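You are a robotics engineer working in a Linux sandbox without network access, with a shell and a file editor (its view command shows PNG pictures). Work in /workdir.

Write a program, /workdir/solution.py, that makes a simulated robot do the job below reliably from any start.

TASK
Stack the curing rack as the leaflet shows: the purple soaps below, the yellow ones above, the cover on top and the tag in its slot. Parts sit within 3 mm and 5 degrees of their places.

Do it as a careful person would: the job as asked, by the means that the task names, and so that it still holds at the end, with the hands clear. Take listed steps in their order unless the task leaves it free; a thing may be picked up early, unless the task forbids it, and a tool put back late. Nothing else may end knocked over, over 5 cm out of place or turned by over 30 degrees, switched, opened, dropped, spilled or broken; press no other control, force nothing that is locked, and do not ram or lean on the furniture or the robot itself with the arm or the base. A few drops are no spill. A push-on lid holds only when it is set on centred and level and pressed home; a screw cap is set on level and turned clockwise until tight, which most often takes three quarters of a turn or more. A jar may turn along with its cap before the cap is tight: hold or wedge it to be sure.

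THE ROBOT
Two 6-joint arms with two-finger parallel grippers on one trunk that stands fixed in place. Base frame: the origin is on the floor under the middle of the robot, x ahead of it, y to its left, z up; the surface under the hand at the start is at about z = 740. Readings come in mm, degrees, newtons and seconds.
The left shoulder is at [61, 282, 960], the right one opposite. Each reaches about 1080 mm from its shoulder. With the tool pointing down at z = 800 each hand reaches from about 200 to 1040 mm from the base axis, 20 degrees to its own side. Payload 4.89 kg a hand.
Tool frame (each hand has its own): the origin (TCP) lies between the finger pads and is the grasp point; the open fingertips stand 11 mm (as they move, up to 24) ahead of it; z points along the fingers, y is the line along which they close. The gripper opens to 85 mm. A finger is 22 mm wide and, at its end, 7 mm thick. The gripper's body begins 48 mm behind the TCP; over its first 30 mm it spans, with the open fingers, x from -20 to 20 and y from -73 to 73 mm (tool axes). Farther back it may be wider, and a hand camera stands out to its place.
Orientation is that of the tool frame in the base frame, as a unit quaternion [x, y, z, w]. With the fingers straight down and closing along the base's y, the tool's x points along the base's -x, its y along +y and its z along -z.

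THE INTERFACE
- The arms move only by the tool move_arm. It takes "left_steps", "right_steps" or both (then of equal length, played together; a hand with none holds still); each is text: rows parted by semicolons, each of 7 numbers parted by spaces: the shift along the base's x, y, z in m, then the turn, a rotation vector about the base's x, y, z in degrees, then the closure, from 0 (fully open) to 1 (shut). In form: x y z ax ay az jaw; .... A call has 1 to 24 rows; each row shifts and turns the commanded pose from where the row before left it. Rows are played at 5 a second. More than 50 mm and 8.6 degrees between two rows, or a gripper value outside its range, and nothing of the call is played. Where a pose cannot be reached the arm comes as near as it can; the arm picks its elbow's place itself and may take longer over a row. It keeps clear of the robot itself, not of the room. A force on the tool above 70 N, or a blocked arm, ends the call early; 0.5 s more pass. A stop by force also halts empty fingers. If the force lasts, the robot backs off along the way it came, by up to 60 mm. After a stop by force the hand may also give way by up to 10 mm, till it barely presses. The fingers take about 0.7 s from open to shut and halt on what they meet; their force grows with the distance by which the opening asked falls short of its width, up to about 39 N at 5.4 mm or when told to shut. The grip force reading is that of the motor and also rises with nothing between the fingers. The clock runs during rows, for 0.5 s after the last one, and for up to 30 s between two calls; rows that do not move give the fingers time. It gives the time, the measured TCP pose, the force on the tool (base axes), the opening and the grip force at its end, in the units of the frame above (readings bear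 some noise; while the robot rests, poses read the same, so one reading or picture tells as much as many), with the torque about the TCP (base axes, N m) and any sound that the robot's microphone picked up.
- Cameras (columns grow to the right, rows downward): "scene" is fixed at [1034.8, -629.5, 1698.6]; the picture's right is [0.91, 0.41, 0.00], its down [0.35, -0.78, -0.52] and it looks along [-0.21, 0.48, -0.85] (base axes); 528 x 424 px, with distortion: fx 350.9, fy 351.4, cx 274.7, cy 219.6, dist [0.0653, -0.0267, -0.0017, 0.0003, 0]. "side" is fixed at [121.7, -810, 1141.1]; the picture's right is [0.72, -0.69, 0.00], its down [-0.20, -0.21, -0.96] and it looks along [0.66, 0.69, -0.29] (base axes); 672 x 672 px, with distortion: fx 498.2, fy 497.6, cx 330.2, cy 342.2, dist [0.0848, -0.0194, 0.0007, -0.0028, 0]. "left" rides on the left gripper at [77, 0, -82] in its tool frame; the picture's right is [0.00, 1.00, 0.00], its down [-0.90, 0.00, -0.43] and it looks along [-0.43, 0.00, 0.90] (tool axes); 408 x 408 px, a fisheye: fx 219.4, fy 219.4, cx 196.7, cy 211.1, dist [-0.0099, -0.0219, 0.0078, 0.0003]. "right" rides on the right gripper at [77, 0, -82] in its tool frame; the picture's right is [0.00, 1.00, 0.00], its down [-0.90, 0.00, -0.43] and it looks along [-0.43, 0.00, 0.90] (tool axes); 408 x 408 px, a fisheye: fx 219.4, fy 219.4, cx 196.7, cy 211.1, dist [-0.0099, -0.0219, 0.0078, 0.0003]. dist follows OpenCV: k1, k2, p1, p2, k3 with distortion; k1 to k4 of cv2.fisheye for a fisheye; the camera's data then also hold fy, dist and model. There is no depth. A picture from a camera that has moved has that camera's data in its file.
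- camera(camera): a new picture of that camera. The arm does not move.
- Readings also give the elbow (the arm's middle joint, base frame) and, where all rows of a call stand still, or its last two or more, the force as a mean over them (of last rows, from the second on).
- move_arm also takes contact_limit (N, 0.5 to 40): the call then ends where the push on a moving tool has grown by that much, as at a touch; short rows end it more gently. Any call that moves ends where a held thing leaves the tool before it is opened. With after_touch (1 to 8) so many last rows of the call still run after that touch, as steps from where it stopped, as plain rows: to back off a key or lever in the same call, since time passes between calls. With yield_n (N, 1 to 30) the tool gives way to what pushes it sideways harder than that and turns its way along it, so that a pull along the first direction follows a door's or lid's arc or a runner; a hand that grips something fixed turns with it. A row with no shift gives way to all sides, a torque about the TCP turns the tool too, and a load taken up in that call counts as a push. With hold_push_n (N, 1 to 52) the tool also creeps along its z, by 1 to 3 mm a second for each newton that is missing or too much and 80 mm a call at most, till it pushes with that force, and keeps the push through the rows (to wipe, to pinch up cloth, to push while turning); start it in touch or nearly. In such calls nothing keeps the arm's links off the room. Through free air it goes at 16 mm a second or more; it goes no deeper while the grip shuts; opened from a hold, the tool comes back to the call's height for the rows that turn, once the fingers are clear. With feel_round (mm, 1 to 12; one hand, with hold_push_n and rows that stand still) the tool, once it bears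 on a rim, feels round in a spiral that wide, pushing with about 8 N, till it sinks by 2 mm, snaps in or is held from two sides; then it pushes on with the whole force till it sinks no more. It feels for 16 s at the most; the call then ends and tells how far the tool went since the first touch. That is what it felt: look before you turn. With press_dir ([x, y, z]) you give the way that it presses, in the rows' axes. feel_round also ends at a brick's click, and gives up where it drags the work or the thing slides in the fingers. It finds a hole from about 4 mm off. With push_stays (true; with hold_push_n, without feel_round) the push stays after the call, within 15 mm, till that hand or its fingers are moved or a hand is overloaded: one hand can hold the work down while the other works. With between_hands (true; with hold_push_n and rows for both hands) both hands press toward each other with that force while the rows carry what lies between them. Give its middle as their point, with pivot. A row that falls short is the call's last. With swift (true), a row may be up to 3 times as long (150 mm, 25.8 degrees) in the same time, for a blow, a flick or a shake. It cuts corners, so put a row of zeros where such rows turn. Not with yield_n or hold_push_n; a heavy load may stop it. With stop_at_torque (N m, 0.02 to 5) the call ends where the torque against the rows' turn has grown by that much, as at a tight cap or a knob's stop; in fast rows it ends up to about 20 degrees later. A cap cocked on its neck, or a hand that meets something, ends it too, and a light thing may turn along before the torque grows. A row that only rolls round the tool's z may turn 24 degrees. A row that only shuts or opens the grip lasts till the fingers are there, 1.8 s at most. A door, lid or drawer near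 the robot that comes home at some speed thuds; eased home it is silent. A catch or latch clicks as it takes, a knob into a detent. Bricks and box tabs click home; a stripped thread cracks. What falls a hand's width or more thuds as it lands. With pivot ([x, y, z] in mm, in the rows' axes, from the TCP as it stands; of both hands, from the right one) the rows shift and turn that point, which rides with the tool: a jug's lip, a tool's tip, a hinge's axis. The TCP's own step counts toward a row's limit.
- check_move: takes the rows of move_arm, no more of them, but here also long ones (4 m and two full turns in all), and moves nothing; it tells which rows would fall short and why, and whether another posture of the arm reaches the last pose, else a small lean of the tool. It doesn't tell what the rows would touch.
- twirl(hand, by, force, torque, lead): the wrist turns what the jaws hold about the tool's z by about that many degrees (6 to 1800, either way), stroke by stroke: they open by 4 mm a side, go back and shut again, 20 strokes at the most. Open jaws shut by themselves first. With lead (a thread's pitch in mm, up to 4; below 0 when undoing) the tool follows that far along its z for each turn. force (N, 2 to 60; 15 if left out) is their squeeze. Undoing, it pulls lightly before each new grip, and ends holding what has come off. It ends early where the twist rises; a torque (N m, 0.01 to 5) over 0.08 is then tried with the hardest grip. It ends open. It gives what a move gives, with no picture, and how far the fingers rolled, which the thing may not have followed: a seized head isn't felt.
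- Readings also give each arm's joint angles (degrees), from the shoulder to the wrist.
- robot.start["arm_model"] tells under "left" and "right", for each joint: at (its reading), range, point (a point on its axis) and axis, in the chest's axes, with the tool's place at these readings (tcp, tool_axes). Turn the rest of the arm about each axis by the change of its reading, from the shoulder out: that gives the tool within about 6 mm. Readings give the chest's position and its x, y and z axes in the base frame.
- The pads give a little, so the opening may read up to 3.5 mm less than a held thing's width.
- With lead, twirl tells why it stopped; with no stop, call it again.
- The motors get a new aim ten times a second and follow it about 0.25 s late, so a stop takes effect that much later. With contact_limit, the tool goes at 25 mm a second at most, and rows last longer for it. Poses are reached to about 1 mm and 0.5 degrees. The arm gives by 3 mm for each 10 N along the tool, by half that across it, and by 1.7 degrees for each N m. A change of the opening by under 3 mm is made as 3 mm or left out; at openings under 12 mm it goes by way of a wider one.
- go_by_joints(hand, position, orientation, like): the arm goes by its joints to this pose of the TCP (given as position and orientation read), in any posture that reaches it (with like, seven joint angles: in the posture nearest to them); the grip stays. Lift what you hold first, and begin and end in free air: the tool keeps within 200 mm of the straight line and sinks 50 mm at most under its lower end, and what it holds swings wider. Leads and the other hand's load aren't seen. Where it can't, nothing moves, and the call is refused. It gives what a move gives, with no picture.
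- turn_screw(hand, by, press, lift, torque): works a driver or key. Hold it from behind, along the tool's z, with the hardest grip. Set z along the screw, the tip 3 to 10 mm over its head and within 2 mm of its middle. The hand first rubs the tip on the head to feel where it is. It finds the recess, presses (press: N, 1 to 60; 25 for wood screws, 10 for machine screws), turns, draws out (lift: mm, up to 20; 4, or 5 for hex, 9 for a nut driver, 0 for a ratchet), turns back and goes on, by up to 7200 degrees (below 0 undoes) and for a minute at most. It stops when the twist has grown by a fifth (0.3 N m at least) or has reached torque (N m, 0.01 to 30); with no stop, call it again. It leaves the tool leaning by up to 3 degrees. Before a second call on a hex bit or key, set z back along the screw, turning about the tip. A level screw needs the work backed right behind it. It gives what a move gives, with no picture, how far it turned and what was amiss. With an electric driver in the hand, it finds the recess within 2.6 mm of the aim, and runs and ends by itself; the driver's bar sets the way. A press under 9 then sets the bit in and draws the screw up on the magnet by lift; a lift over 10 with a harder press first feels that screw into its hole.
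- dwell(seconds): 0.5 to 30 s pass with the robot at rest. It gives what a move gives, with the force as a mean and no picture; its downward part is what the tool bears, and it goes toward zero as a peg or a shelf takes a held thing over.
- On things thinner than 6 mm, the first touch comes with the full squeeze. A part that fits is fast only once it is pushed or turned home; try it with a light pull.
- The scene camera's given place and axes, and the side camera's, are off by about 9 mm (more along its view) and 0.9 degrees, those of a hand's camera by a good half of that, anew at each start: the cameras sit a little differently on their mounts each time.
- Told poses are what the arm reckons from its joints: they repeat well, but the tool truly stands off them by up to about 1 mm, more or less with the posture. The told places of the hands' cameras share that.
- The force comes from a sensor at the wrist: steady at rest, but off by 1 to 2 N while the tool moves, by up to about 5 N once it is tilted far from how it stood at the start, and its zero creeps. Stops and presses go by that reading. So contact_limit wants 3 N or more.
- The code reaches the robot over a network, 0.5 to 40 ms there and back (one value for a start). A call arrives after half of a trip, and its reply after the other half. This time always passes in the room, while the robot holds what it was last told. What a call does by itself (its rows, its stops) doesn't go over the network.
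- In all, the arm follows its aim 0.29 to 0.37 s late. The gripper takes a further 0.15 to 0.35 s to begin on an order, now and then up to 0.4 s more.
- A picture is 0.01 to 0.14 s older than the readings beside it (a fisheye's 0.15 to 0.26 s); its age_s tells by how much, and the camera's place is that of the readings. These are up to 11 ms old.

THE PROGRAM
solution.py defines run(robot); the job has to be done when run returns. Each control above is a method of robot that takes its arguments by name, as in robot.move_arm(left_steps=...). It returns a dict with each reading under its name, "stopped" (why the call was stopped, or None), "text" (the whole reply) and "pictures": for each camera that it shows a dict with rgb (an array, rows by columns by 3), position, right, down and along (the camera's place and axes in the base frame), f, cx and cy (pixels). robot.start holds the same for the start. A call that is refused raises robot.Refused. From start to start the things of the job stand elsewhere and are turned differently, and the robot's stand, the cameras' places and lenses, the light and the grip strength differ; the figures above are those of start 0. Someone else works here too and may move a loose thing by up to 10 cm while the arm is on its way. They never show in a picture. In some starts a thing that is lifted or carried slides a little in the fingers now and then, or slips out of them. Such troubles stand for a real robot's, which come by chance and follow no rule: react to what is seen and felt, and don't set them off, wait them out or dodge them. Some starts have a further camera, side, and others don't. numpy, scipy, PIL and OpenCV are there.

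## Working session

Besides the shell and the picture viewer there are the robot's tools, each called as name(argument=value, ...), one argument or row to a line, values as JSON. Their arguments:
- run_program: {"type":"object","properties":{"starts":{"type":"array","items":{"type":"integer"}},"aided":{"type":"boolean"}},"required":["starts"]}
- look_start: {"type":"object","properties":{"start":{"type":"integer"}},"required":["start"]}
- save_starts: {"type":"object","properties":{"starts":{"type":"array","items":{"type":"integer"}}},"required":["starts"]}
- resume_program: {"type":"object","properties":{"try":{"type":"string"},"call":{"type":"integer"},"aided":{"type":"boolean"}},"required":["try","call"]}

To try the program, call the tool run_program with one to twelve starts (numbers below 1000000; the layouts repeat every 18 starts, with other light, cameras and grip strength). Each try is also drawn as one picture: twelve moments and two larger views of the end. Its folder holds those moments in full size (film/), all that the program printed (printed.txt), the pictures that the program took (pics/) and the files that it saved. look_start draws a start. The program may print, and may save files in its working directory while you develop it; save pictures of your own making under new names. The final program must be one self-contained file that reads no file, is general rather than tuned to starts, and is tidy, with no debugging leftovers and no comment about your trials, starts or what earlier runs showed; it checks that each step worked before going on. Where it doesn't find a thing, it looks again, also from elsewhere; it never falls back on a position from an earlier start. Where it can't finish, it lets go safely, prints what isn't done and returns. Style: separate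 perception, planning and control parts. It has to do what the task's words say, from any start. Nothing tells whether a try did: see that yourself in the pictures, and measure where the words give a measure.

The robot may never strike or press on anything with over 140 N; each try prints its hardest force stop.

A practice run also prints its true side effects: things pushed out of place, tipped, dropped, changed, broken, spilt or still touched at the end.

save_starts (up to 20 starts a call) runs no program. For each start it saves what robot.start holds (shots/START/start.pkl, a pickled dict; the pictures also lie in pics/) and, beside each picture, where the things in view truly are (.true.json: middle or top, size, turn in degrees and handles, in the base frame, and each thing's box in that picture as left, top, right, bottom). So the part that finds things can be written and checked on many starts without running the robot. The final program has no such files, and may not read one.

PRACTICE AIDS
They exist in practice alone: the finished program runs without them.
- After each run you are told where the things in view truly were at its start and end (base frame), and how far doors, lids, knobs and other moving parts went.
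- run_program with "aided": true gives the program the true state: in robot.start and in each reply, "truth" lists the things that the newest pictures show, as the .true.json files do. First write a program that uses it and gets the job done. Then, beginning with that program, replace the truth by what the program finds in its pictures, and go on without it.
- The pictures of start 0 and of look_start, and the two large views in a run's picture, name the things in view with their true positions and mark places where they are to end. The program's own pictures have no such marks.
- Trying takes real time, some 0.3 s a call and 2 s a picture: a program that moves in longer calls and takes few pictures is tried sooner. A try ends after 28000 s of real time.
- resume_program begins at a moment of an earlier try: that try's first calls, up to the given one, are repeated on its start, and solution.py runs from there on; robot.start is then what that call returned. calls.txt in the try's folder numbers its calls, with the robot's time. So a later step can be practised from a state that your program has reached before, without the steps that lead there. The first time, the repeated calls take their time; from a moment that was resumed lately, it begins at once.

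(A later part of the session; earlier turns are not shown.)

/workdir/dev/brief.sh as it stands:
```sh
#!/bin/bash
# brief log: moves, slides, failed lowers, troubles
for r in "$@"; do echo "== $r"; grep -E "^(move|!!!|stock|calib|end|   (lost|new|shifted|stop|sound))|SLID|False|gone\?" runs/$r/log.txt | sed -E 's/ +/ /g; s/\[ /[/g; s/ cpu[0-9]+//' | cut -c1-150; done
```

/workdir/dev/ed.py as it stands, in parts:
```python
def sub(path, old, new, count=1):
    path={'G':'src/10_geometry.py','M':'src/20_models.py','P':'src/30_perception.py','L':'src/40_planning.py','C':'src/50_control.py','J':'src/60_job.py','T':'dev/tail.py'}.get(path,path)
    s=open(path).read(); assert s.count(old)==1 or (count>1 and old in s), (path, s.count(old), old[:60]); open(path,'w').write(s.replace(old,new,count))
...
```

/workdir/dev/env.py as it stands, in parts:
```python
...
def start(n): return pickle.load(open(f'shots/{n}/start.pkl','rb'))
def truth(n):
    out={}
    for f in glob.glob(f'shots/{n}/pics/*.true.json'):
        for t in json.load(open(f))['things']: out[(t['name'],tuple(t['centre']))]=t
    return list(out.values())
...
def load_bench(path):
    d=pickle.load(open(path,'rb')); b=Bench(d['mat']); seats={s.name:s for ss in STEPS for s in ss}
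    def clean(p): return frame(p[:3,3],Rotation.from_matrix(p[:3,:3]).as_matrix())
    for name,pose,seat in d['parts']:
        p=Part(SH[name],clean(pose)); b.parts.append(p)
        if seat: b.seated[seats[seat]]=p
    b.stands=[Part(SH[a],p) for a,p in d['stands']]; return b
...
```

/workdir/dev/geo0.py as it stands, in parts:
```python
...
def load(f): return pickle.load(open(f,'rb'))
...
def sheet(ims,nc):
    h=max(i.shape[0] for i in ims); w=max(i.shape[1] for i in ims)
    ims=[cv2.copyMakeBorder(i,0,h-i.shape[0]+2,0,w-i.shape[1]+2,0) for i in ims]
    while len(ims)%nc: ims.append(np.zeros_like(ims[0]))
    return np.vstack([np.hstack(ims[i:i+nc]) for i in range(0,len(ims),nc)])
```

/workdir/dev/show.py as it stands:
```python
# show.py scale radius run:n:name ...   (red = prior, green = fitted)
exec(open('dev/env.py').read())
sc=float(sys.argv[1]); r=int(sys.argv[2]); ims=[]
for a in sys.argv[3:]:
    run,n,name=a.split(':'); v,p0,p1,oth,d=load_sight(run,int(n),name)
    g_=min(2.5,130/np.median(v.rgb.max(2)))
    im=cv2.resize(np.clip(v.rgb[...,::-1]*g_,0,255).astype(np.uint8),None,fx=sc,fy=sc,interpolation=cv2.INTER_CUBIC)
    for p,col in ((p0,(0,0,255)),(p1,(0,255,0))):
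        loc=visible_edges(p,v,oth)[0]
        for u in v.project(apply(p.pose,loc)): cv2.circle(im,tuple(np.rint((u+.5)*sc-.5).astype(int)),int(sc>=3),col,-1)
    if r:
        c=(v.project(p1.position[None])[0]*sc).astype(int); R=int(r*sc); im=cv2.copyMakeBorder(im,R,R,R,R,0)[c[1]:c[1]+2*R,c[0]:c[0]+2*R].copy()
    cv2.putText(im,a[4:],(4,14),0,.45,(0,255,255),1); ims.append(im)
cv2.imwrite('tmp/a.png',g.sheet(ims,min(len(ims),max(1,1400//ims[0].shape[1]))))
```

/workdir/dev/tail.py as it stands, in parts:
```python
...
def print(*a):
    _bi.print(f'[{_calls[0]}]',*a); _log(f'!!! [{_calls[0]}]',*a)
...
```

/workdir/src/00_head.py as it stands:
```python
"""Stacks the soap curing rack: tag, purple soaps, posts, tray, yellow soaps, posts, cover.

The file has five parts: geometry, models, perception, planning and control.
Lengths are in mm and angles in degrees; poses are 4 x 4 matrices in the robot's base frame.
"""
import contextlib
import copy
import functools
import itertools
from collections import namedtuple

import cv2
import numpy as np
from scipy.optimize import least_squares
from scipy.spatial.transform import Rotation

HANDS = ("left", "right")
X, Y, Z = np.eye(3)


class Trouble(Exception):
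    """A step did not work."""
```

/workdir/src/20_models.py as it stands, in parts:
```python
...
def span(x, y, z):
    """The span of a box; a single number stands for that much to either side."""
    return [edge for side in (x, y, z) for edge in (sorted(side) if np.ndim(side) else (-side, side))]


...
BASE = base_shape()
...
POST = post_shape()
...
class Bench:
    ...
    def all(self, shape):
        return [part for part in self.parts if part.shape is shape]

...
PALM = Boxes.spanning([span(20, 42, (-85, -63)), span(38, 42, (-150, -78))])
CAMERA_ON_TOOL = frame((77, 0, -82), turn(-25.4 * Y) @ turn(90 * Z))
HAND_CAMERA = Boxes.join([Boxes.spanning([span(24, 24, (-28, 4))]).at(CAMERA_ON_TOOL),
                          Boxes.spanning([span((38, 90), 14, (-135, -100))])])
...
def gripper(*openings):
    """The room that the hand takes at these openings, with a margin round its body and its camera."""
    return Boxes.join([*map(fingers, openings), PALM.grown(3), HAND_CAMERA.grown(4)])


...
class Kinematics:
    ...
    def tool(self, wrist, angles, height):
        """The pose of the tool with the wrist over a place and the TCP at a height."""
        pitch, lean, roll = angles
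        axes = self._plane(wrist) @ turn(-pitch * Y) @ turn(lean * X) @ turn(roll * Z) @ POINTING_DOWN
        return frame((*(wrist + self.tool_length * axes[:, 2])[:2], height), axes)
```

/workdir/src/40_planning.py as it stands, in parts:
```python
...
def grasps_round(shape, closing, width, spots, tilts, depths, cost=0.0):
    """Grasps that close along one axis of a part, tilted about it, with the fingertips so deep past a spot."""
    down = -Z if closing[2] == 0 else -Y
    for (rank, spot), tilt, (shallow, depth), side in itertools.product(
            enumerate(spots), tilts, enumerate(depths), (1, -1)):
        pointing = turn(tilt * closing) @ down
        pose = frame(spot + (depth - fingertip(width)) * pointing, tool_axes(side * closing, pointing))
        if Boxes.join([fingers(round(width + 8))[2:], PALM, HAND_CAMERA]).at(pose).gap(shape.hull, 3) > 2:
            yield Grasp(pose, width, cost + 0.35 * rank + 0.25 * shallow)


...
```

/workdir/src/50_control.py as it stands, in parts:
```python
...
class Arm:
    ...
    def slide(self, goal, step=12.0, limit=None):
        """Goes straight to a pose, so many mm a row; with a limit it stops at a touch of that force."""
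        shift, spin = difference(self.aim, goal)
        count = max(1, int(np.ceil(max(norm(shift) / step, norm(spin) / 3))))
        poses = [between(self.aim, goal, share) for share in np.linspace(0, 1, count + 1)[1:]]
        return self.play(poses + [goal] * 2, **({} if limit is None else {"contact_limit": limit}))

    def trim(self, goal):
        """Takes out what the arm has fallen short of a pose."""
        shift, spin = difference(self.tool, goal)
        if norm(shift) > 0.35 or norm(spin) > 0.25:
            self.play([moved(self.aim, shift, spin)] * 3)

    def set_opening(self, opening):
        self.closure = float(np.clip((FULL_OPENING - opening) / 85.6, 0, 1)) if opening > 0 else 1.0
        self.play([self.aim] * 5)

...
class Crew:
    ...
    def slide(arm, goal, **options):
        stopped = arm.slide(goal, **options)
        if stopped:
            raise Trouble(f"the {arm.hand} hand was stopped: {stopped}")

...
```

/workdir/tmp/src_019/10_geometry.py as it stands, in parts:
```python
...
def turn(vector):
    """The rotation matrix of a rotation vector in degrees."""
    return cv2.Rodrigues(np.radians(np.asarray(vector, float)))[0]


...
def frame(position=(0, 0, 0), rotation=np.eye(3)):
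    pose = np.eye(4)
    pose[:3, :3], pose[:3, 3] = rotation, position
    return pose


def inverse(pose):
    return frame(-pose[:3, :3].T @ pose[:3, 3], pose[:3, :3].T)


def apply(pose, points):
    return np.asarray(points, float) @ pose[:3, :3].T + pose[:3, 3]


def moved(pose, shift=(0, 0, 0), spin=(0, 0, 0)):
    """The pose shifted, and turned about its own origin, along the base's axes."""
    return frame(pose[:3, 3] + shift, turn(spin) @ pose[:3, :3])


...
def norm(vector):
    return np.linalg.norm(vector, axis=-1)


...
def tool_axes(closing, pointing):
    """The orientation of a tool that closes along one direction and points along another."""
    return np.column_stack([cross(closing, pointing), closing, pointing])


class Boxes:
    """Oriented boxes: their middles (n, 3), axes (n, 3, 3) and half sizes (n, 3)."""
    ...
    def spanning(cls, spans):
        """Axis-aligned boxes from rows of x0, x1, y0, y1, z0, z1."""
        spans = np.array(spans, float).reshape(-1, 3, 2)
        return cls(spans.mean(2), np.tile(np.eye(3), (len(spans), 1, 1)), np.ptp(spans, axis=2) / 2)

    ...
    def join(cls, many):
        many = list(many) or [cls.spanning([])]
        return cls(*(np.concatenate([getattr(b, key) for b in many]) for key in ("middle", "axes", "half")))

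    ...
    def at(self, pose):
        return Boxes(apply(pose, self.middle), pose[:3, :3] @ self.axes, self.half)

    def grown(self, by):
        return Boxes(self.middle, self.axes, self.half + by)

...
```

```bash
cd /workdir && tail -3 runs/025_start46/calls.txt && cat > dev/e7.py <<'E'


def run(robot):
    import pickle
    np.set_printoptions(suppress=True,precision=1,linewidth=200)
    st=pickle.load(open('/workdir/shots/10/start.pkl','rb')) if False else None
    class A(Arm):
        def __init__(s,robot,hand):
            s.robot,s.hand,s.readings=robot,hand,robot.start; s.aim=s.tool; s.closure=0.0; s.load=s.grip=None
    a=A(robot,'right'); print(a.aim[:3,3]); a.set_opening(30)
    END=35-130
    def pose(roll,d,z): return frame((805,END-d,z),turn(roll*Z)@tool_axes(-X,-Z))
    print('x axis',pose(0,0,0)[:3,0])
    a.slide(frame((750,-300,1030),a.aim[:3,:3]),step=40)
    for roll in (0,30,60,90,120,-45):
        a.slide(pose(roll,130,1030),step=40); out=[]
        for z in (910,895,880,860,840,820,800):
            far=85 if roll<100 else 110
            a.slide(pose(roll,far,z),step=20); a.trim(pose(roll,far,z))
            s=a.slide(pose(roll,30,z),step=3,limit=3.5)
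            out.append((z,round(END-a.tool[1,3],1),bool(s)))
            a.slide(pose(roll,far,z),step=20)
        print(roll,out)
        a.slide(pose(roll,130,a.aim[2,3]),step=40); a.slide(pose(roll,130,1030),step=40)
E
sed -i '/st=pickle.load/d' dev/e7.py; cat src/00_head.py src/10_geometry.py src/20_models.py src/30_perception.py src/40_planning.py src/50_control.py dev/e7.py > solution.py
```

```text
602 1504.6 s camera
603 1511.2 s move_arm
604 1513.3 s move_arm
```

resume_program(
  try="025_start46",
  call=604,
)

```text
start 46: the program ran to its end; ended at 1930 s after 190 calls; force stops 0; side effects: none; picture: runs/027_start46/film.png
truly, at the start (base frame, mm): curing rack base middle [804.0, 35.0, 766.0], turned -90.0 degrees; fresh lavender soap middle [652.0, 393.0, 762.0], turned -166.0 degrees; rack post middle [680.0, 130.0, 795.0], turned -90.0 degrees; fresh lavender soap middle [794.0, 254.0, 762.0], turned -178.0 degrees; rack post middle [680.0, 185.0, 795.0], turned -90.0 degrees; fresh lavender soap middle [768.0, 335.0, 778.0], turned -89.0 degrees; rack post middle [680.0, 240.0, 795.0], turned -90.0 degrees; fresh lavender soap middle [792.0, 429.0, 762.0], turned 99.0 degrees; rack post middle [680.0, 295.0, 795.0], turned -90.0 degrees; fresh lemongrass soap middle [768.0, -145.0, 778.0], turned -87.0 degrees; rack post middle [680.0, -60.0, 795.0], turned -90.0 degrees; fresh lemongrass soap middle [734.0, -231.0, 762.0], turned -178.0 degrees; rack post middle [680.0, -115.0, 795.0], turned -90.0 degrees; fresh lemongrass soap middle [666.0, -343.0, 762.0], turned 175.0 degrees; rack post middle [680.0, -170.0, 795.0], turned -90.0 degrees; fresh lemongrass soap middle [768.0, -376.0, 762.0], turned -86.0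 degrees
truly, at the end (base frame, mm): curing rack base middle [805.0, 50.0, 766.0], turned -90.0 degrees; fresh lavender soap middle [805.0, 26.0, 800.0], turned 90.0 degrees; rack post middle [751.0, 168.0, 818.0], turned -78.0 degrees; fresh lavender soap middle [805.0, 75.0, 800.0], turned 91.0 degrees; rack post middle [859.0, 169.0, 818.0], turned -78.0 degrees; fresh lavender soap middle [805.0, 122.0, 800.0], turned -89.0 degrees; rack post middle [752.0, 169.0, 912.0], turned -79.0 degrees; fresh lavender soap middle [806.0, -21.0, 800.0], turned -90.0 degrees; rack post middle [860.0, 170.0, 912.0], turned -78.0 degrees; fresh lemongrass soap middle [808.0, 27.0, 894.0], turned -90.0 degrees; rack post middle [753.0, -68.0, 818.0], turned -169.0 degrees; fresh lemongrass soap middle [768.0, 291.0, 762.0], turned -29.0 degrees; rack post middle [861.0, -67.0, 818.0], turned -123.0 degrees; fresh lemongrass soap middle [804.0, 135.0, 885.0], turned -90.0 degrees; rack post middle [753.0, -67.0, 912.0], turned -101.0 degrees; fresh lemongrass soap middle [805.0, 74.0, 886.0], turned -26.0 degrees
[ 482.2 -430.3 1029.9]
x axis [ 0. -1.  0.]
0 [(910, np.float64(31.5), False), (895, np.float64(29.8), False), (880, np.float64(39.7), True), (860, np.float64(30.1), False), (840, np.float64(33.9), True), (820, np.float64(29.9), False), (800, np.float64(29.9), False)]
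30 [(910, np.float64(29.9), False), (895, np.float64(30.8), False), (880, np.float64(30.2), False), (860, np.float64(30.8), True), (840, np.float64(30.7), False), (820, np.float64(30.5), False), (800, np.float64(29.9), False)]
60 [(910, np.float64(30.1), False), (895, np.float64(34.9), True), (880, np.float64(30.2), False), (860, np.float64(29.8), False), (840, np.float64(33.0), True), (820, np.float64(32.8), True), (800, np.float64(37.8), True)]
90 [(910, np.float64(32.8), True), (895, np.float64(31.0), False), (880, np.float64(29.9), False), (860, np.float64(29.9), False), (840, np.float64(31.4), True), (820, np.float64(33.3), True), (800, np.float64(43.0), True)]
120 [(910, np.float64(69.1), True), (895, np.float64(31.4), True), (880, np.float64(31.6), True), (860, np.float64(32.2), True), (840, np.float64(32.9), True), (820, np.float64(31.9), True), (800, np.float64(32.0), True)]
-45 [(910, np.float64(27.6), False), (895, np.float64(26.8), False), (880, np.float64(27.5), False), (860, np.float64(27.7), False), (840, np.float64(27.1), False), (820, np.float64(33.8), True), (800, np.float64(30.0), False)]
```

View /workdir/runs/027_start46/film.png

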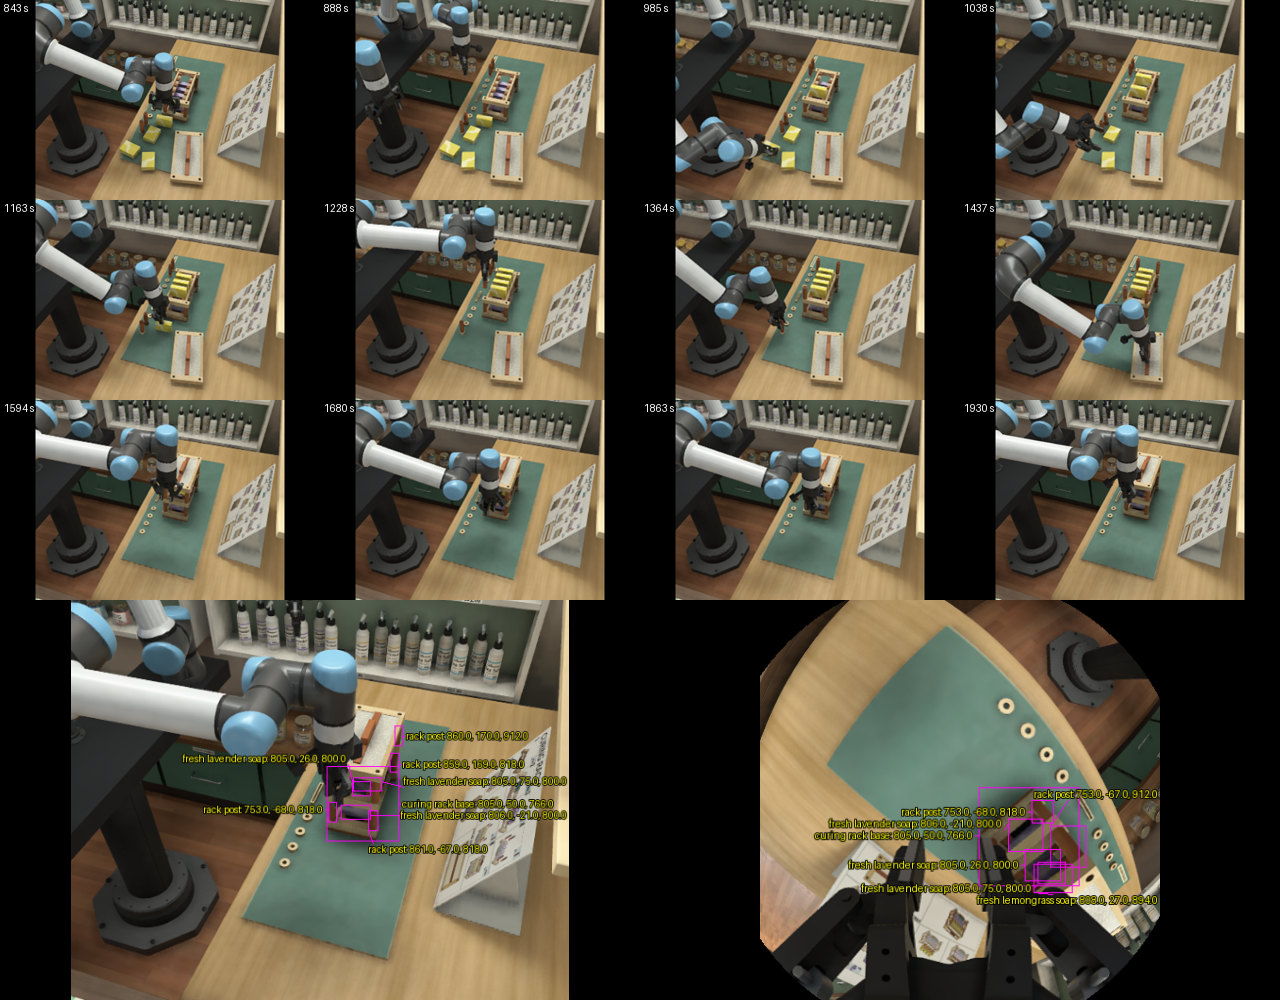

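```bash
cd /workdir && python3 - <<'E'
s=open('dev/e7.py').read()
s=s[:s.index("    for roll in (0,30")]+'''    for roll in (0,25,-25,50):
        a.slide(pose(roll,90,1030),step=40); out=[]
        for d in (66,62,58,55,52,49,46,43):
            if roll==50 and d<55: break
            a.slide(pose(roll,90,a.aim[2,3]),step=20)
            a.slide(pose(roll,90,925),step=20); a.slide(pose(roll,d,925),step=10); a.trim(pose(roll,d,925))
            y=END-a.tool[1,3]; s=a.slide(moved(a.aim,-140*Z),step=5,limit=5)
            out.append(f'{y:.0f}/{END-a.tool[1,3]:.0f}:{a.tool[2,3]-971:.0f}' if s else f'{y:.0f}:free')
            a.slide(moved(a.aim,8*Z),step=4)
        print(roll,out)
        a.slide(pose(roll,90,a.aim[2,3]),step=40); a.slide(pose(roll,90,1030),step=40)
'''
open('dev/e7.py','w').write(s)
E
cat src/00_head.py src/10_geometry.py src/20_models.py src/30_perception.py src/40_planning.py src/50_control.py dev/e7.py > solution.py
```

```text
(no output)
```

resume_program(
  try="025_start46",
  call=604,
)

```text
start 46: the program ran to its end; ended at 1923 s after 197 calls; force stops 0; side effects: none; picture: runs/028_start46/film.png
truly, at the start (base frame, mm): curing rack base middle [804.0, 35.0, 766.0], turned -90.0 degrees; fresh lavender soap middle [652.0, 393.0, 762.0], turned -166.0 degrees; rack post middle [680.0, 130.0, 795.0], turned -90.0 degrees; fresh lavender soap middle [794.0, 254.0, 762.0], turned -178.0 degrees; rack post middle [680.0, 185.0, 795.0], turned -90.0 degrees; fresh lavender soap middle [768.0, 335.0, 778.0], turned -89.0 degrees; rack post middle [680.0, 240.0, 795.0], turned -90.0 degrees; fresh lavender soap middle [792.0, 429.0, 762.0], turned 99.0 degrees; rack post middle [680.0, 295.0, 795.0],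 turned -90.0 degrees; fresh lemongrass soap middle [768.0, -145.0, 778.0], turned -87.0 degrees; rack post middle [680.0, -60.0, 795.0], turned -90.0 degrees; fresh lemongrass soap middle [734.0, -231.0, 762.0], turned -178.0 degrees; rack post middle [680.0, -115.0, 795.0], turned -90.0 degrees; fresh lemongrass soap middle [666.0, -343.0, 762.0], turned 175.0 degrees; rack post middle [680.0, -170.0, 795.0], turned -90.0 degrees; fresh lemongrass soap middle [768.0, -376.0, 762.0], turned -86.0 degrees
truly, at the end (base frame, mm): curing rack base middle [804.0, 35.0, 766.0], turned -90.0 degrees; fresh lavender soap middle [805.0, 11.0, 800.0], turned 91.0 degrees; rack post middle [750.0, 153.0, 818.0], turned -74.0 degrees; fresh lavender soap middle [805.0, 58.0, 800.0], turned 90.0 degrees; rack post middle [859.0, 153.0, 818.0], turned -74.0 degrees; fresh lavender soap middle [805.0, 107.0, 800.0], turned -90.0 degrees; rack post middle [750.0, 153.0, 912.0], turned -74.0 degrees; fresh lavender soap middle [806.0, -37.0, 800.0], turned -90.0 degrees; rack post middle [859.0, 154.0, 912.0], turned -105.0 degrees; fresh lemongrass soap middle [807.0, -37.0, 894.0], turned -90.0 degrees; rack post middle [752.0, -83.0, 818.0], turned -90.0 degrees; fresh lemongrass soap middle [806.0, 106.0, 894.0], turned -90.0 degrees; rack post middle [860.0, -83.0, 818.0], turned -106.0 degrees; fresh lemongrass soap middle [806.0, 59.0, 894.0], turned -89.0 degrees; rack post middle [753.0, -83.0, 912.0], turned -105.0 degrees; fresh lemongrass soap middle [806.0, 10.0, 894.0], turned -90.0 degrees
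[ 482.2 -430.3 1029.9]
x axis [ 0. -1.  0.]
0 ['66:free', '62:free', '58:free', '56:free', '52/52:-83', '49/49:-83', '46/46:-83', '43/43:-83']
25 ['66:free', '62:free', '58:free', '55/55:-83', '52/52:-83', '49/49:-83', '46/45:-83', '42/42:-83']
-25 ['66:free', '62:free', '58:free', '55/55:-83', '52/52:-83', '48/49:-83', '46/46:-84', '43/42:-83']
50 ['66:free', '62:free', '58:free', '55/55:-161']
```

```bash
cd /workdir && cat dev/ed.py && python3 - <<'E'
exec(open('dev/ed.py').read())
sub(M,'''CAMERA_ON_TOOL = frame(''','''COLLAR = Boxes.join(Boxes.spanning([span(55, 23, (-185, -83))]).at(frame(rotation=turn(45 * n * Z))) for n in range(4))
CAMERA_ON_TOOL = frame(''')
sub(M,"PALM.grown(3), HAND_CAMERA.grown(4)","PALM.grown(3), COLLAR.grown(1.5), HAND_CAMERA.grown(4)")
sub(L,"[2:], PALM, HAND_CAMERA]","[2:], PALM, COLLAR, HAND_CAMERA]")
E
dev/brief.sh 025_start45 | cut -c1-170 | sed -n '/^move \[3[6-9][0-9]/,$p' | head -60; grep -B3 "not where it was" runs/025_start45/log.txt runs/025_start44/log.txt | cut -c1-170;  grep "^review" runs/025_start45/log.txt | tail -11 | cut -c1-330
```

```text
def sub(path, old, new, count=1):
    path={'G':'src/10_geometry.py','M':'src/20_models.py','P':'src/30_perception.py','L':'src/40_planning.py','C':'src/50_control.py','J':'src/60_job.py','T':'dev/tail.py'}.get(path,path)
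    s=open(path).read(); assert s.count(old)==1 or (count>1 and old in s), (path, s.count(old), old[:60]); open(path,'w').write(s.replace(old,new,count))
def block(path, start, end, new):
    path={'G':'src/10_geometry.py','M':'src/20_models.py','P':'src/30_perception.py','L':'src/40_planning.py','C':'src/50_control.py','J':'src/60_job.py','T':'dev/tail.py'}.get(path,path)
    s=open(path).read(); a=s.index(start); b=s.index(end,a) if end else len(s); open(path,'w').write(s[:a]+new+s[b:])
move [376] t1126 yellow soap [800. -206. 776.] yellow soap 2 right 80.0 [-0.02 0.24 -0.97] [-0. 0.26 -0.97]
move [397] t1174 yellow soap [745. -444. 760.] yellow soap 4 right 80.0 [0.07 0.68 -0.73] [-0. 0.71 -0.71]
!!! [400] Trouble: the yellow soap is not where it was.
stock [435] v95-108 lacking {} stands 9
move [435] t1246 yellow soap [729. -355. 762.] yellow soap 4 right 80.0 [0.91 -0.05 -0.42] [-0. 0.42 -0.91]
!!! [438] Trouble: the yellow soap is not where it was.
stock [468] v110-121 lacking {} stands 9
move [468] t1311 yellow soap [745. -443. 762.] yellow soap 4 right 80.0 [0.07 0.7 -0.71] [-0. 0.71 -0.71]
move [492] t1384 yellow soap [729. -355. 762.] yellow soap 3 right 80.0 [0.91 -0.05 -0.42] [-0. 0.42 -0.91]
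!!! [496] Trouble: the yellow soap is not where it was.
stock [529] v128-141 lacking {} stands 9
move [529] t1465 yellow soap [729. -355. 762.] yellow soap 3 right 80.0 [0.82 -0.04 -0.57] [-0. 0.57 -0.82]
!!! [532] Trouble: the yellow soap is not where it was.
stock [562] v143-154 lacking {} stands 9
move [562] t1539 yellow soap [729. -355. 762.] None right 80.0 [-0.71 0.04 -0.71] [-0. 0.71 -0.71]
 v157 hand yellow soap: e0.97 c0.80 n101 SLID [0.03 -0. 2.5 ] [0. -1.08 0. ]
move [580] t1593 yellow soap [812. -268. 778.] yellow soap 3 right 26.0 [0.26 0. -0.97] [0.26 0. -0.97]
move [601] t1642 post [715. 179. 795.] upper post 3 left 20.0 [0. 0. -1.] [0. 0. -1.]
move [622] t1697 post [712. -229. 795.] upper post 4 right 20.0 [-0. 0. -1.] [0. 0. -1.]
move [643] t1750 post [715. 234. 795.] upper post 1 left 20.0 [0.26 0. -0.97] [0.25 -0.07 -0.97]
move [665] t1802 post [712. -285. 795.] upper post 2 right 20.0 [0.26 0. -0.97] [0.25 0.07 -0.97]
!!! [694] Trouble: the seat of yellow soap 1 is not filled as it should be.
stock [728] v185-198 lacking {} stands 9
move [728] t1936 yellow soap [837. -96. 893.] yellow soap 1 right 26.0 [0. -0.01 -1. ] [0. 0. -1.]
!!! [754] Trouble: the seat of yellow soap 1 is not filled as it should be.
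stock [786] v206-217 lacking {} stands 9
 shifted yellow soap [838. -96. 891.] [-0.2 -0.9 3. ]
move [786] t2062 yellow soap [838. -97. 894.] yellow soap 1 right 26.0 [-0. -0.01 -1. ] [0. 0. -1.]
!!! [812] Trouble: the seat of yellow soap 1 is not filled as it should be.
stock [845] v225-238 lacking {} stands 9
move [845] t2195 yellow soap [838. -97. 892.] yellow soap 1 right 26.0 [0.01 -0. -1. ] [0. 0. -1.]
!!! [871] Trouble: the seat of yellow soap 1 is not filled as it should be.
stock [903] v246-257 lacking {} stands 9
 shifted yellow soap [837. -96. 891.] [-0.2 -0.9 2.9]
move [903] t2317 yellow soap [837. -96. 894.] yellow soap 1 right 26.0 [-0. -0. -1.] [0. 0. -1.]
!!! [929] Trouble: the seat of yellow soap 1 is not filled as it should be.
!!! [931] Not done: yellow soap 1, cover.
end 931 2387
runs/025_start45/log.txt-     v93 yellow soap: e0.61 c0.81 n140 [-0.06 -0.32 -0.85] [ 1.02  0.31 -0.17]
runs/025_start45/log.txt-move [397] t1174 yellow soap [ 745. -444.  760.] yellow soap 4 right 80.0 [ 0.07  0.68 -0.73] [-0.    0.71 -0.71] cpu1
runs/025_start45/log.txt-     v94 yellow soap: e0.46 c0.68 n197 [-0.27  0.28  0.05] [0.01 0.   0.92]
runs/025_start45/log.txt:!!! [400] Trouble: the yellow soap is not where it was.
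--
runs/025_start45/log.txt-stock [435] v95-108 lacking {} stands 9
runs/025_start45/log.txt-move [435] t1246 yellow soap [ 729. -355.  762.] yellow soap 4 right 80.0 [ 0.91 -0.05 -0.42] [-0.    0.42 -0.91] cpu1
runs/025_start45/log.txt-     v109 yellow soap: e0.40 c0.87 n197 [-1.08  0.62 -0.06] [ 0.    0.   -0.21]
runs/025_start45/log.txt:!!! [438] Trouble: the yellow soap is not where it was.
--
runs/025_start45/log.txt-     v126 yellow soap: e0.72 c0.74 n136 [ 0.43 -0.33 -0.77] [-0.11  0.04 -0.01]
runs/025_start45/log.txt-move [492] t1384 yellow soap [ 729. -355.  762.] yellow soap 3 right 80.0 [ 0.91 -0.05 -0.42] [-0.    0.42 -0.91] cpu1
runs/025_start45/log.txt-     v127 yellow soap: e0.39 c0.88 n197 [-0.74  0.03 -0.04] [-0.    0.   -0.25]
runs/025_start45/log.txt:!!! [496] Trouble: the yellow soap is not where it was.
--
runs/025_start45/log.txt-stock [529] v128-141 lacking {} stands 9
runs/025_start45/log.txt-move [529] t1465 yellow soap [ 729. -355.  762.] yellow soap 3 right 80.0 [ 0.82 -0.04 -0.57] [-0.    0.57 -0.82] cpu1
runs/025_start45/log.txt-     v142 yellow soap: e0.40 c0.87 n197 [-0.8  -0.59 -0.06] [-0.    0.   -0.28]
runs/025_start45/log.txt:!!! [532] Trouble: the yellow soap is not where it was.
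--
runs/025_start44/log.txt-move [348] t1098 yellow soap [ 628. -345.  759.] yellow soap 2 right 80.0 [ 0.88  0.2  -0.42] [ 0.    0.57 -0.82] cpu2
runs/025_start44/log.txt-     v89 yellow soap: e0.65 c0.77 n197 [0.7  0.23 0.15] [ 0.01 -0.03 -0.82]
runs/025_start44/log.txt-     v90 yellow soap: e0.44 c0.74 n197 [ 0.29 -0.48 -0.03] [-0.01 -0.03 -0.15]
runs/025_start44/log.txt:!!! [353] Trouble: the yellow soap is not where it was.
review v128 [] y1 e0.69 c0.80 n695 2.5/1.1 | y2 e0.63 c0.72 n899 1.2/1.4 | y4 e0.79 c0.78 n1151 0.3/0.8
review v143 [] y1 e0.78 c0.81 n862 1.9/0.5 | y2 e0.77 c0.79 n1168 0.2/0.6 | y4 e0.72 c0.77 n969 0.4/0.2
review v183 ['yellow soap 1'] y1 e0.83 c0.78 n360 3.0/0.1 | y2 e0.68 c0.81 n350 1.8/1.0 | y4 e0.78 c0.78 n365 2.3/0.7 | y3 e0.70 c0.82 n351 1.7/1.2 | u3 e0.70 c0.95 n271 1.6/0.5 | u4 e0.63 c0.91 n260 2.2/0.8 | u1 e0.63 c0.95 n193 2.1/0.7 | u2 e0.65 c0.95 n194 2.6/0.8
review v185 [] y2 e0.75 c0.83 n896 1.2/1.7 | y4 e0.71 c0.72 n1130 0.6/0.6 | y3 e0.77 c0.78 n1006 1.4/0.6 | u3 e0.83 c0.77 n798 1.1/0.2 | u4 e0.75 c0.91 n600 1.1/0.7 | u1 e0.75 c0.94 n644 0.8/0.5 | u2 e0.64 c0.94 n559 1.3/0.4
review v204 ['yellow soap 1'] y2 e0.68 c0.81 n351 1.8/1.1 | y4 e0.77 c0.79 n365 2.3/0.8 | y3 e0.70 c0.82 n348 2.1/0.8 | u3 e0.72 c0.95 n260 2.1/1.0 | u4 e0.61 c0.91 n260 2.2/0.9 | u1 e0.61 c0.94 n184 2.2/1.0 | u2 e0.66 c0.93 n196 2.4/0.7 | y1 e0.79 c0.78 n359 3.0/0.2
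review v206 [] y2 e0.75 c0.79 n1074 1.0/1.0 | y4 e0.83 c0.76 n995 2.3/0.4 | y3 e0.73 c0.78 n961 1.2/0.5 | u3 e0.85 c0.89 n836 1.8/0.1 | u4 e0.66 c0.88 n765 0.6/0.5 | u1 e0.82 c0.95 n677 1.9/0.3 | u2 e0.65 c0.82 n629 0.3/0.7
review v223 ['yellow soap 1'] y2 e0.67 c0.81 n349 1.8/1.2 | y4 e0.81 c0.79 n365 2.1/0.7 | y3 e0.79 c0.83 n349 1.9/0.3 | u3 e0.69 c0.96 n271 1.4/0.4 | u4 e0.58 c0.92 n259 2.3/0.5 | u1 e0.69 c0.95 n195 1.9/0.4 | u2 e0.60 c0.93 n183 2.1/1.0 | y1 e0.82 c0.78 n359 3.6/0.4
review v225 [] y2 e0.70 c0.79 n884 1.0/1.4 | y4 e0.70 c0.73 n1125 0.8/0.5 | y3 e0.75 c0.78 n1005 1.3/0.6 | u3 e0.80 c0.77 n811 1.2/0.2 | u4 e0.70 c0.92 n592 1.0/0.7 | u1 e0.75 c0.94 n643 1.3/0.4 | u2 e0.66 c0.93 n564 1.3/0.5
review v244 ['yellow soap 1'] y2 e0.67 c0.80 n349 1.8/1.1 | y4 e0.80 c0.80 n365 2.2/0.8 | y3 e0.77 c0.82 n349 2.1/0.4 | u3 e0.69 c0.96 n275 1.4/0.5 | u4 e0.63 c0.91 n260 2.5/0.9 | u1 e0.66 c0.95 n196 1.7/0.7 | u2 e0.65 c0.93 n198 3.2/0.5 | y1 e0.83 c0.78 n360 2.9/0.3
review v246 [] y2 e0.71 c0.80 n1062 1.2/1.1 | y4 e0.82 c0.76 n973 2.0/0.5 | y3 e0.71 c0.79 n948 0.8/0.4 | u3 e0.86 c0.90 n843 1.4/0.2 | u4 e0.65 c0.89 n765 0.7/0.5 | u1 e0.80 c0.95 n674 1.8/0.4 | u2 e0.67 c0.81 n617 0.9/0.6
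review v263 ['yellow soap 1'] y2 e0.67 c0.81 n350 1.9/1.4 | y4 e0.75 c0.79 n365 2.5/0.8 | y3 e0.74 c0.82 n349 1.9/0.7 | u3 e0.72 c0.96 n268 1.4/0.5 | u4 e0.62 c0.92 n259 2.3/0.7 | u1 e0.65 c0.95 n186 2.6/0.3 | u2 e0.63 c0.94 n195 2.3/0.7 | y1 e0.80 c0.78 n363 3.8/0.5Traceback (most recent call last):
  File "<stdin>", line 2, in <module>
NameError: name 'M' is not defined
```

```bash
cd /workdir && python3 - <<'E'
exec(open('dev/ed.py').read())
sub('M','''CAMERA_ON_TOOL = frame(''','''COLLAR = Boxes.join(Boxes.spanning([span(55, 23, (-185, -83))]).at(frame(rotation=turn(45 * n * Z))) for n in range(4))
CAMERA_ON_TOOL = frame(''')
sub('M',"PALM.grown(3), HAND_CAMERA.grown(4)","PALM.grown(3), COLLAR.grown(1.5), HAND_CAMERA.grown(4)")
sub('L',"[2:], PALM, HAND_CAMERA]","[2:], PALM, COLLAR, HAND_CAMERA]")
E
grep calib runs/025*/log.txt runs/022*/log.txt; python3 dev/show.py 5 65 025_start45:94:yellow 025_start45:109:yellow 025_start44:90:yellow 025_start45:142:yellow
```

```text
runs/025_start43/log.txt:calibrated 0.85 10 [ 2.92  0.18 -0.52 -0.22  0.    0.01]
runs/025_start43/log.txt:calibrated 0.86 10 [ 1.57  1.16  5.51 -0.85  0.2  -0.21]
runs/025_start44/log.txt:calibrated 0.87 10 [-1.87  0.22  5.06  0.19  0.51 -0.71]
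runs/025_start44/log.txt:calibrated 0.84 9 [-3.22 -2.69  4.71 -0.23  0.37  0.32]
runs/025_start45/log.txt:calibrated 0.88 10 [ 0.87  0.42 -7.61  0.59 -0.15  0.58]
runs/025_start45/log.txt:calibrated 0.81 9 [-0.4   2.33  4.18 -0.05  0.33  0.74]
runs/025_start46/log.txt:calibrated 0.8 10 [ 1.98  0.51 -5.92 -0.33 -0.77  0.2 ]
runs/025_start46/log.txt:calibrated 0.86 8 [ 1.56 -0.16  3.48 -0.14  0.01  0.49]
runs/025_start48/log.txt:calibrated 0.86 10 [ 1.1   0.04 -2.17  0.07  0.39  0.21]
runs/025_start48/log.txt:calibrated 0.85 9 [-2.04 -0.04 -7.74 -0.02 -0.03  0.06]
runs/025_start49/log.txt:calibrated 0.84 10 [-4.16  8.56  1.69 -0.18 -0.43  0.32]
runs/025_start49/log.txt:calibrated 0.82 9 [ 2.08  2.62  7.45 -0.04 -0.27 -0.48]
runs/022_start25/log.txt:calibrated 0.87 10 [ 6.36 -1.71  4.26 -0.75  0.05  0.35]
runs/022_start25/log.txt:calibrated 0.86 10 [ 1.01 -1.23 -6.43  0.13  0.43  0.08]
runs/022_start26/log.txt:calibrated 0.87 10 [ 2.38  6.01 -0.17 -0.2   0.2  -0.5 ]
runs/022_start26/log.txt:calibrated 0.85 10 [3.69 6.01 0.83 0.26 0.19 0.4 ]
runs/022_start27/log.txt:calibrated 0.85 10 [-2.88 -1.45  8.1  -0.   -0.01  0.02]
runs/022_start27/log.txt:calibrated 0.84 9 [ 1.06  0.14 -4.55 -0.44  0.43 -0.29]
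runs/022_start42/log.txt:calibrated 0.83 10 [ 2.9   3.95 -3.44  0.57  0.15 -0.17]
runs/022_start42/log.txt:calibrated 0.87 8 [ 0.4   4.74  6.43 -0.57  0.22  0.51]
```

View /workdir/tmp/a.png

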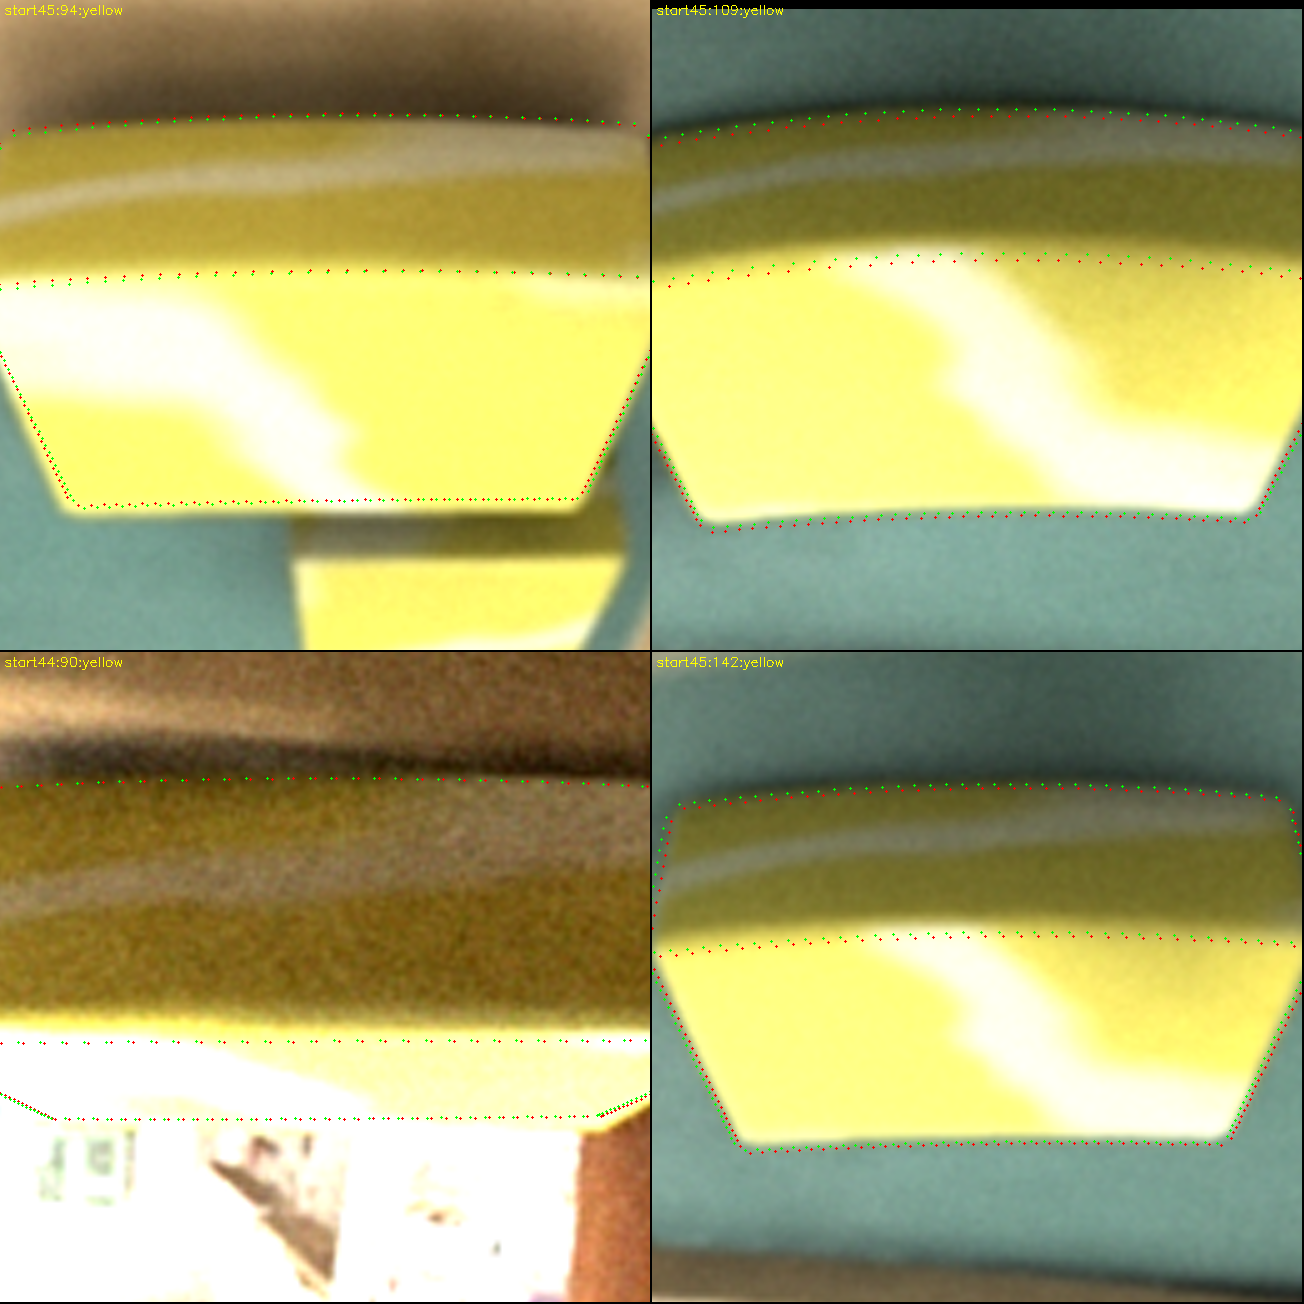

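```bash
cd /workdir && cat > dev/t33.py <<'E'
exec(open('dev/env.py').read())
for run in sorted(glob.glob('runs/02[025]_start*')):
    n=int(run.split('start')[1]); f=sorted(glob.glob(run+'/b*_after.pkl'))
    if not f: continue
    b=load_bench(f[0]); I=inverse(b.mat.pose); out={'L':[],'R':[],'B':[]}
    for t in truth(n%18):
        sh={'curing rack base':BASE,'rack post':POST}.get(t['name'])
        if sh is None or not b.all(sh): continue
        mid=lambda p: apply(p.pose,(-1,0,17)) if sh is BASE else p.position
        p=min(b.all(sh),key=lambda p:norm(mid(p)-t['centre'])); e=mid(p)-t['centre']
        out['B' if sh is BASE else 'L' if apply(I,p.position)[1]>0 else 'R'].append(e)
    print(run[5:],*(f'{k} {np.mean(v,0).round(1)}' for k,v in out.items() if v))
E
python3 dev/t33.py; grep -h "lower" runs/025_start45/log.txt | cut -c1-90 | tail -22
```

```text
020_start18 L [0.5 0.6 0. ] R [0.8 0.6 0. ] B [ 0.4  0.5 -0. ]
020_start20 L [ 0.5 -0.1  0. ] R [ 0.4 -0.   0. ] B [ 0.8  0.  -0. ]
020_start23 L [-1. -0. -0.] R [-0.8  0.6  0.6] B [-1.   0.7 -0. ]
020_start24 L [ 0.  -0.2  0. ] R [ 0.8 -0.5  0. ] B [ 0.  -0.5 -0. ]
020_start37 L [0.3 0.4 0. ] R [ 0.8 -0.1 -0. ] B [ 0.5  0.  -0. ]
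020_start39 L [-0.3  0.   0. ] R [-0.3 -0.6 -0. ] B [ 0.  -0.2  0. ]
022_start25 L [-0.9 -0.1  0. ] R [-1.  -0.6  0. ] B [-0.7 -0.1 -0. ]
022_start26 L [-0.3  0.5  0. ] R [0.2 0.4 0. ] B [ 0.4  0.4 -0. ]
022_start27 L [-0.  -0.6  0. ] R [-0.3 -0.6 -0. ] B [-0.6 -0.4 -0. ]
022_start42 L [ 0.9 -0.2  0. ] R [0.8 0.  0. ] B [ 0.8 -0.4 -0. ]
025_start43 L [-0.2  0.8  0. ] R [-0.4  1.8 -0. ] B [-0.3  1.6 -0. ]
025_start44 L [0.1 1.2 0. ] R [-0.1  0.7  0. ] B [ 0.3  1.  -0. ]
025_start45 L [0.1 0.9 0. ] R [0.3 1.7 0. ] B [-0.6  2.8 -0. ]
025_start46 L [-0.1 -1.  -0. ] R [ 0.6 -2.3 -0. ] B [ 1. -2. -0.]
025_start48 L [-0.5 -0.4  0. ] R [ 0.4 -0.9  0. ] B [-0.8 -0.8 -0. ]
025_start49 L [-0.4  0.3  0. ] R [-0.6 -0.5 -0.6] B [-0.2  0.1 -0. ]
   lower [0. 0. 0.] True at [0.14 0.02 0.15] [ 0.2 -0.4  1.4] w 26.0
move [238] t737 post [714.  69. 795.] lower post 3 left 20.0 [-0.  0. -1.] [ 0.  0. -1.] c
   lower [0. 0. 0.] True at [-0.29 -0.06  0.18] [-0.8  0.2  1.4] w 19.6
move [258] t796 post [ 713. -121.  795.] lower post 4 right 20.0 [-0.  0. -1.] [ 0.  0. -1
   lower [0. 0. 0.] True at [ 0.34 -0.62  0.14] [0.9 0.  1. ] w 19.6
move [278] t858 post [ 713. -175.  795.] lower post 2 right 20.0 [ 0.25 -0.07 -0.97] [ 0.2
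   lower [0. 0. 0.] True at [-0.49 -0.53 -0.03] [ 0.6 -0.2  1. ] w 19.6
move [299] t926 post [714. 124. 795.] lower post 1 left 20.0 [ 0.25  0.07 -0.97] [ 0.25 -0
   lower [0. 0. 0.] True at [ 0.62 -0.21  0.17] [-1.1  0.7  6.6] w 19.6
   lower [0. 0. 0.] True at [-0.26  0.01  0.43] [-1.9 -0.5  1.1] w 25.6
   lower [0. 0. 0.] True at [ 0.6   0.16 -1.02] [-0.4  0.3  2.9] w 26.0
   lower [0. 0. 0.] True at [-0.01 -0.26 -0.52] [ 1.3 -0.4  4.2] w 79.9
   lower [0. 0. 0.] True at [ 0.5  -0.51 -1.47] [ 0.8 -2.4  4.1] w 79.9
   lower [0. 0. 0.] True at [ 0.19 -0.06  0.31] [1.2 0.9 3.5] w 26.0
   lower [0. 0. 0.] True at [-0.12 -0.59  0.42] [-1.   0.1  1.9] w 19.6
   lower [0. 0. 0.] True at [0.95 0.14 0.28] [-0.7  0.4  1.2] w 19.6
   lower [0. 0. 0.] True at [-0.2  -0.54  0.17] [-1.  -0.9  6.1] w 20.0
   lower [0. 0. 0.] True at [ 0.4  -0.24  0.1 ] [-1.3 -0.5  5.2] w 20.0
   lower [0. 0. 0.] True at [ 0.23 -0.26 -1.19] [-1.6  0.   3.3] w 26.0
   lower [0. 0. 0.] True at [ 0.15 -0.55  0.89] [-0.9  0.6  0.9] w 26.0
   lower [0. 0. 0.] True at [-0.07 -0.05 -1.43] [-1.1 -0.8  2.4] w 26.0
   lower [0. 0. 0.] True at [-0.24 -0.    0.8 ] [0.  0.3 0.8] w 26.0
```

```bash
cd /workdir && sed -n '/^move \[6[0-9][0-9]\].*cover/,$p' runs/025_start49/log.txt | grep -v review | cut -c1-150 | head -60; python3 - <<'E'
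exec(open('/workdir/dev/env.py').read())
ims=[]
for r in (43,46,48,49):
    fs=sorted(glob.glob(f'runs/025_start{r}/v*.pkl'))[-2:]
    for f in fs:
        rgb=pickle.load(open(f,'rb'))['picture']['rgb']; g_=min(2.5,130/np.median(rgb.max(2)))
        ims.append(cv2.resize(np.clip(rgb[20:280,70:330,::-1]*g_,0,255).astype(np.uint8),None,fx=1.3,fy=1.3,interpolation=cv2.INTER_CUBIC))
cv2.imwrite('tmp/a.png',g.sheet(ims,4))
E
```

```text
(no output)
```

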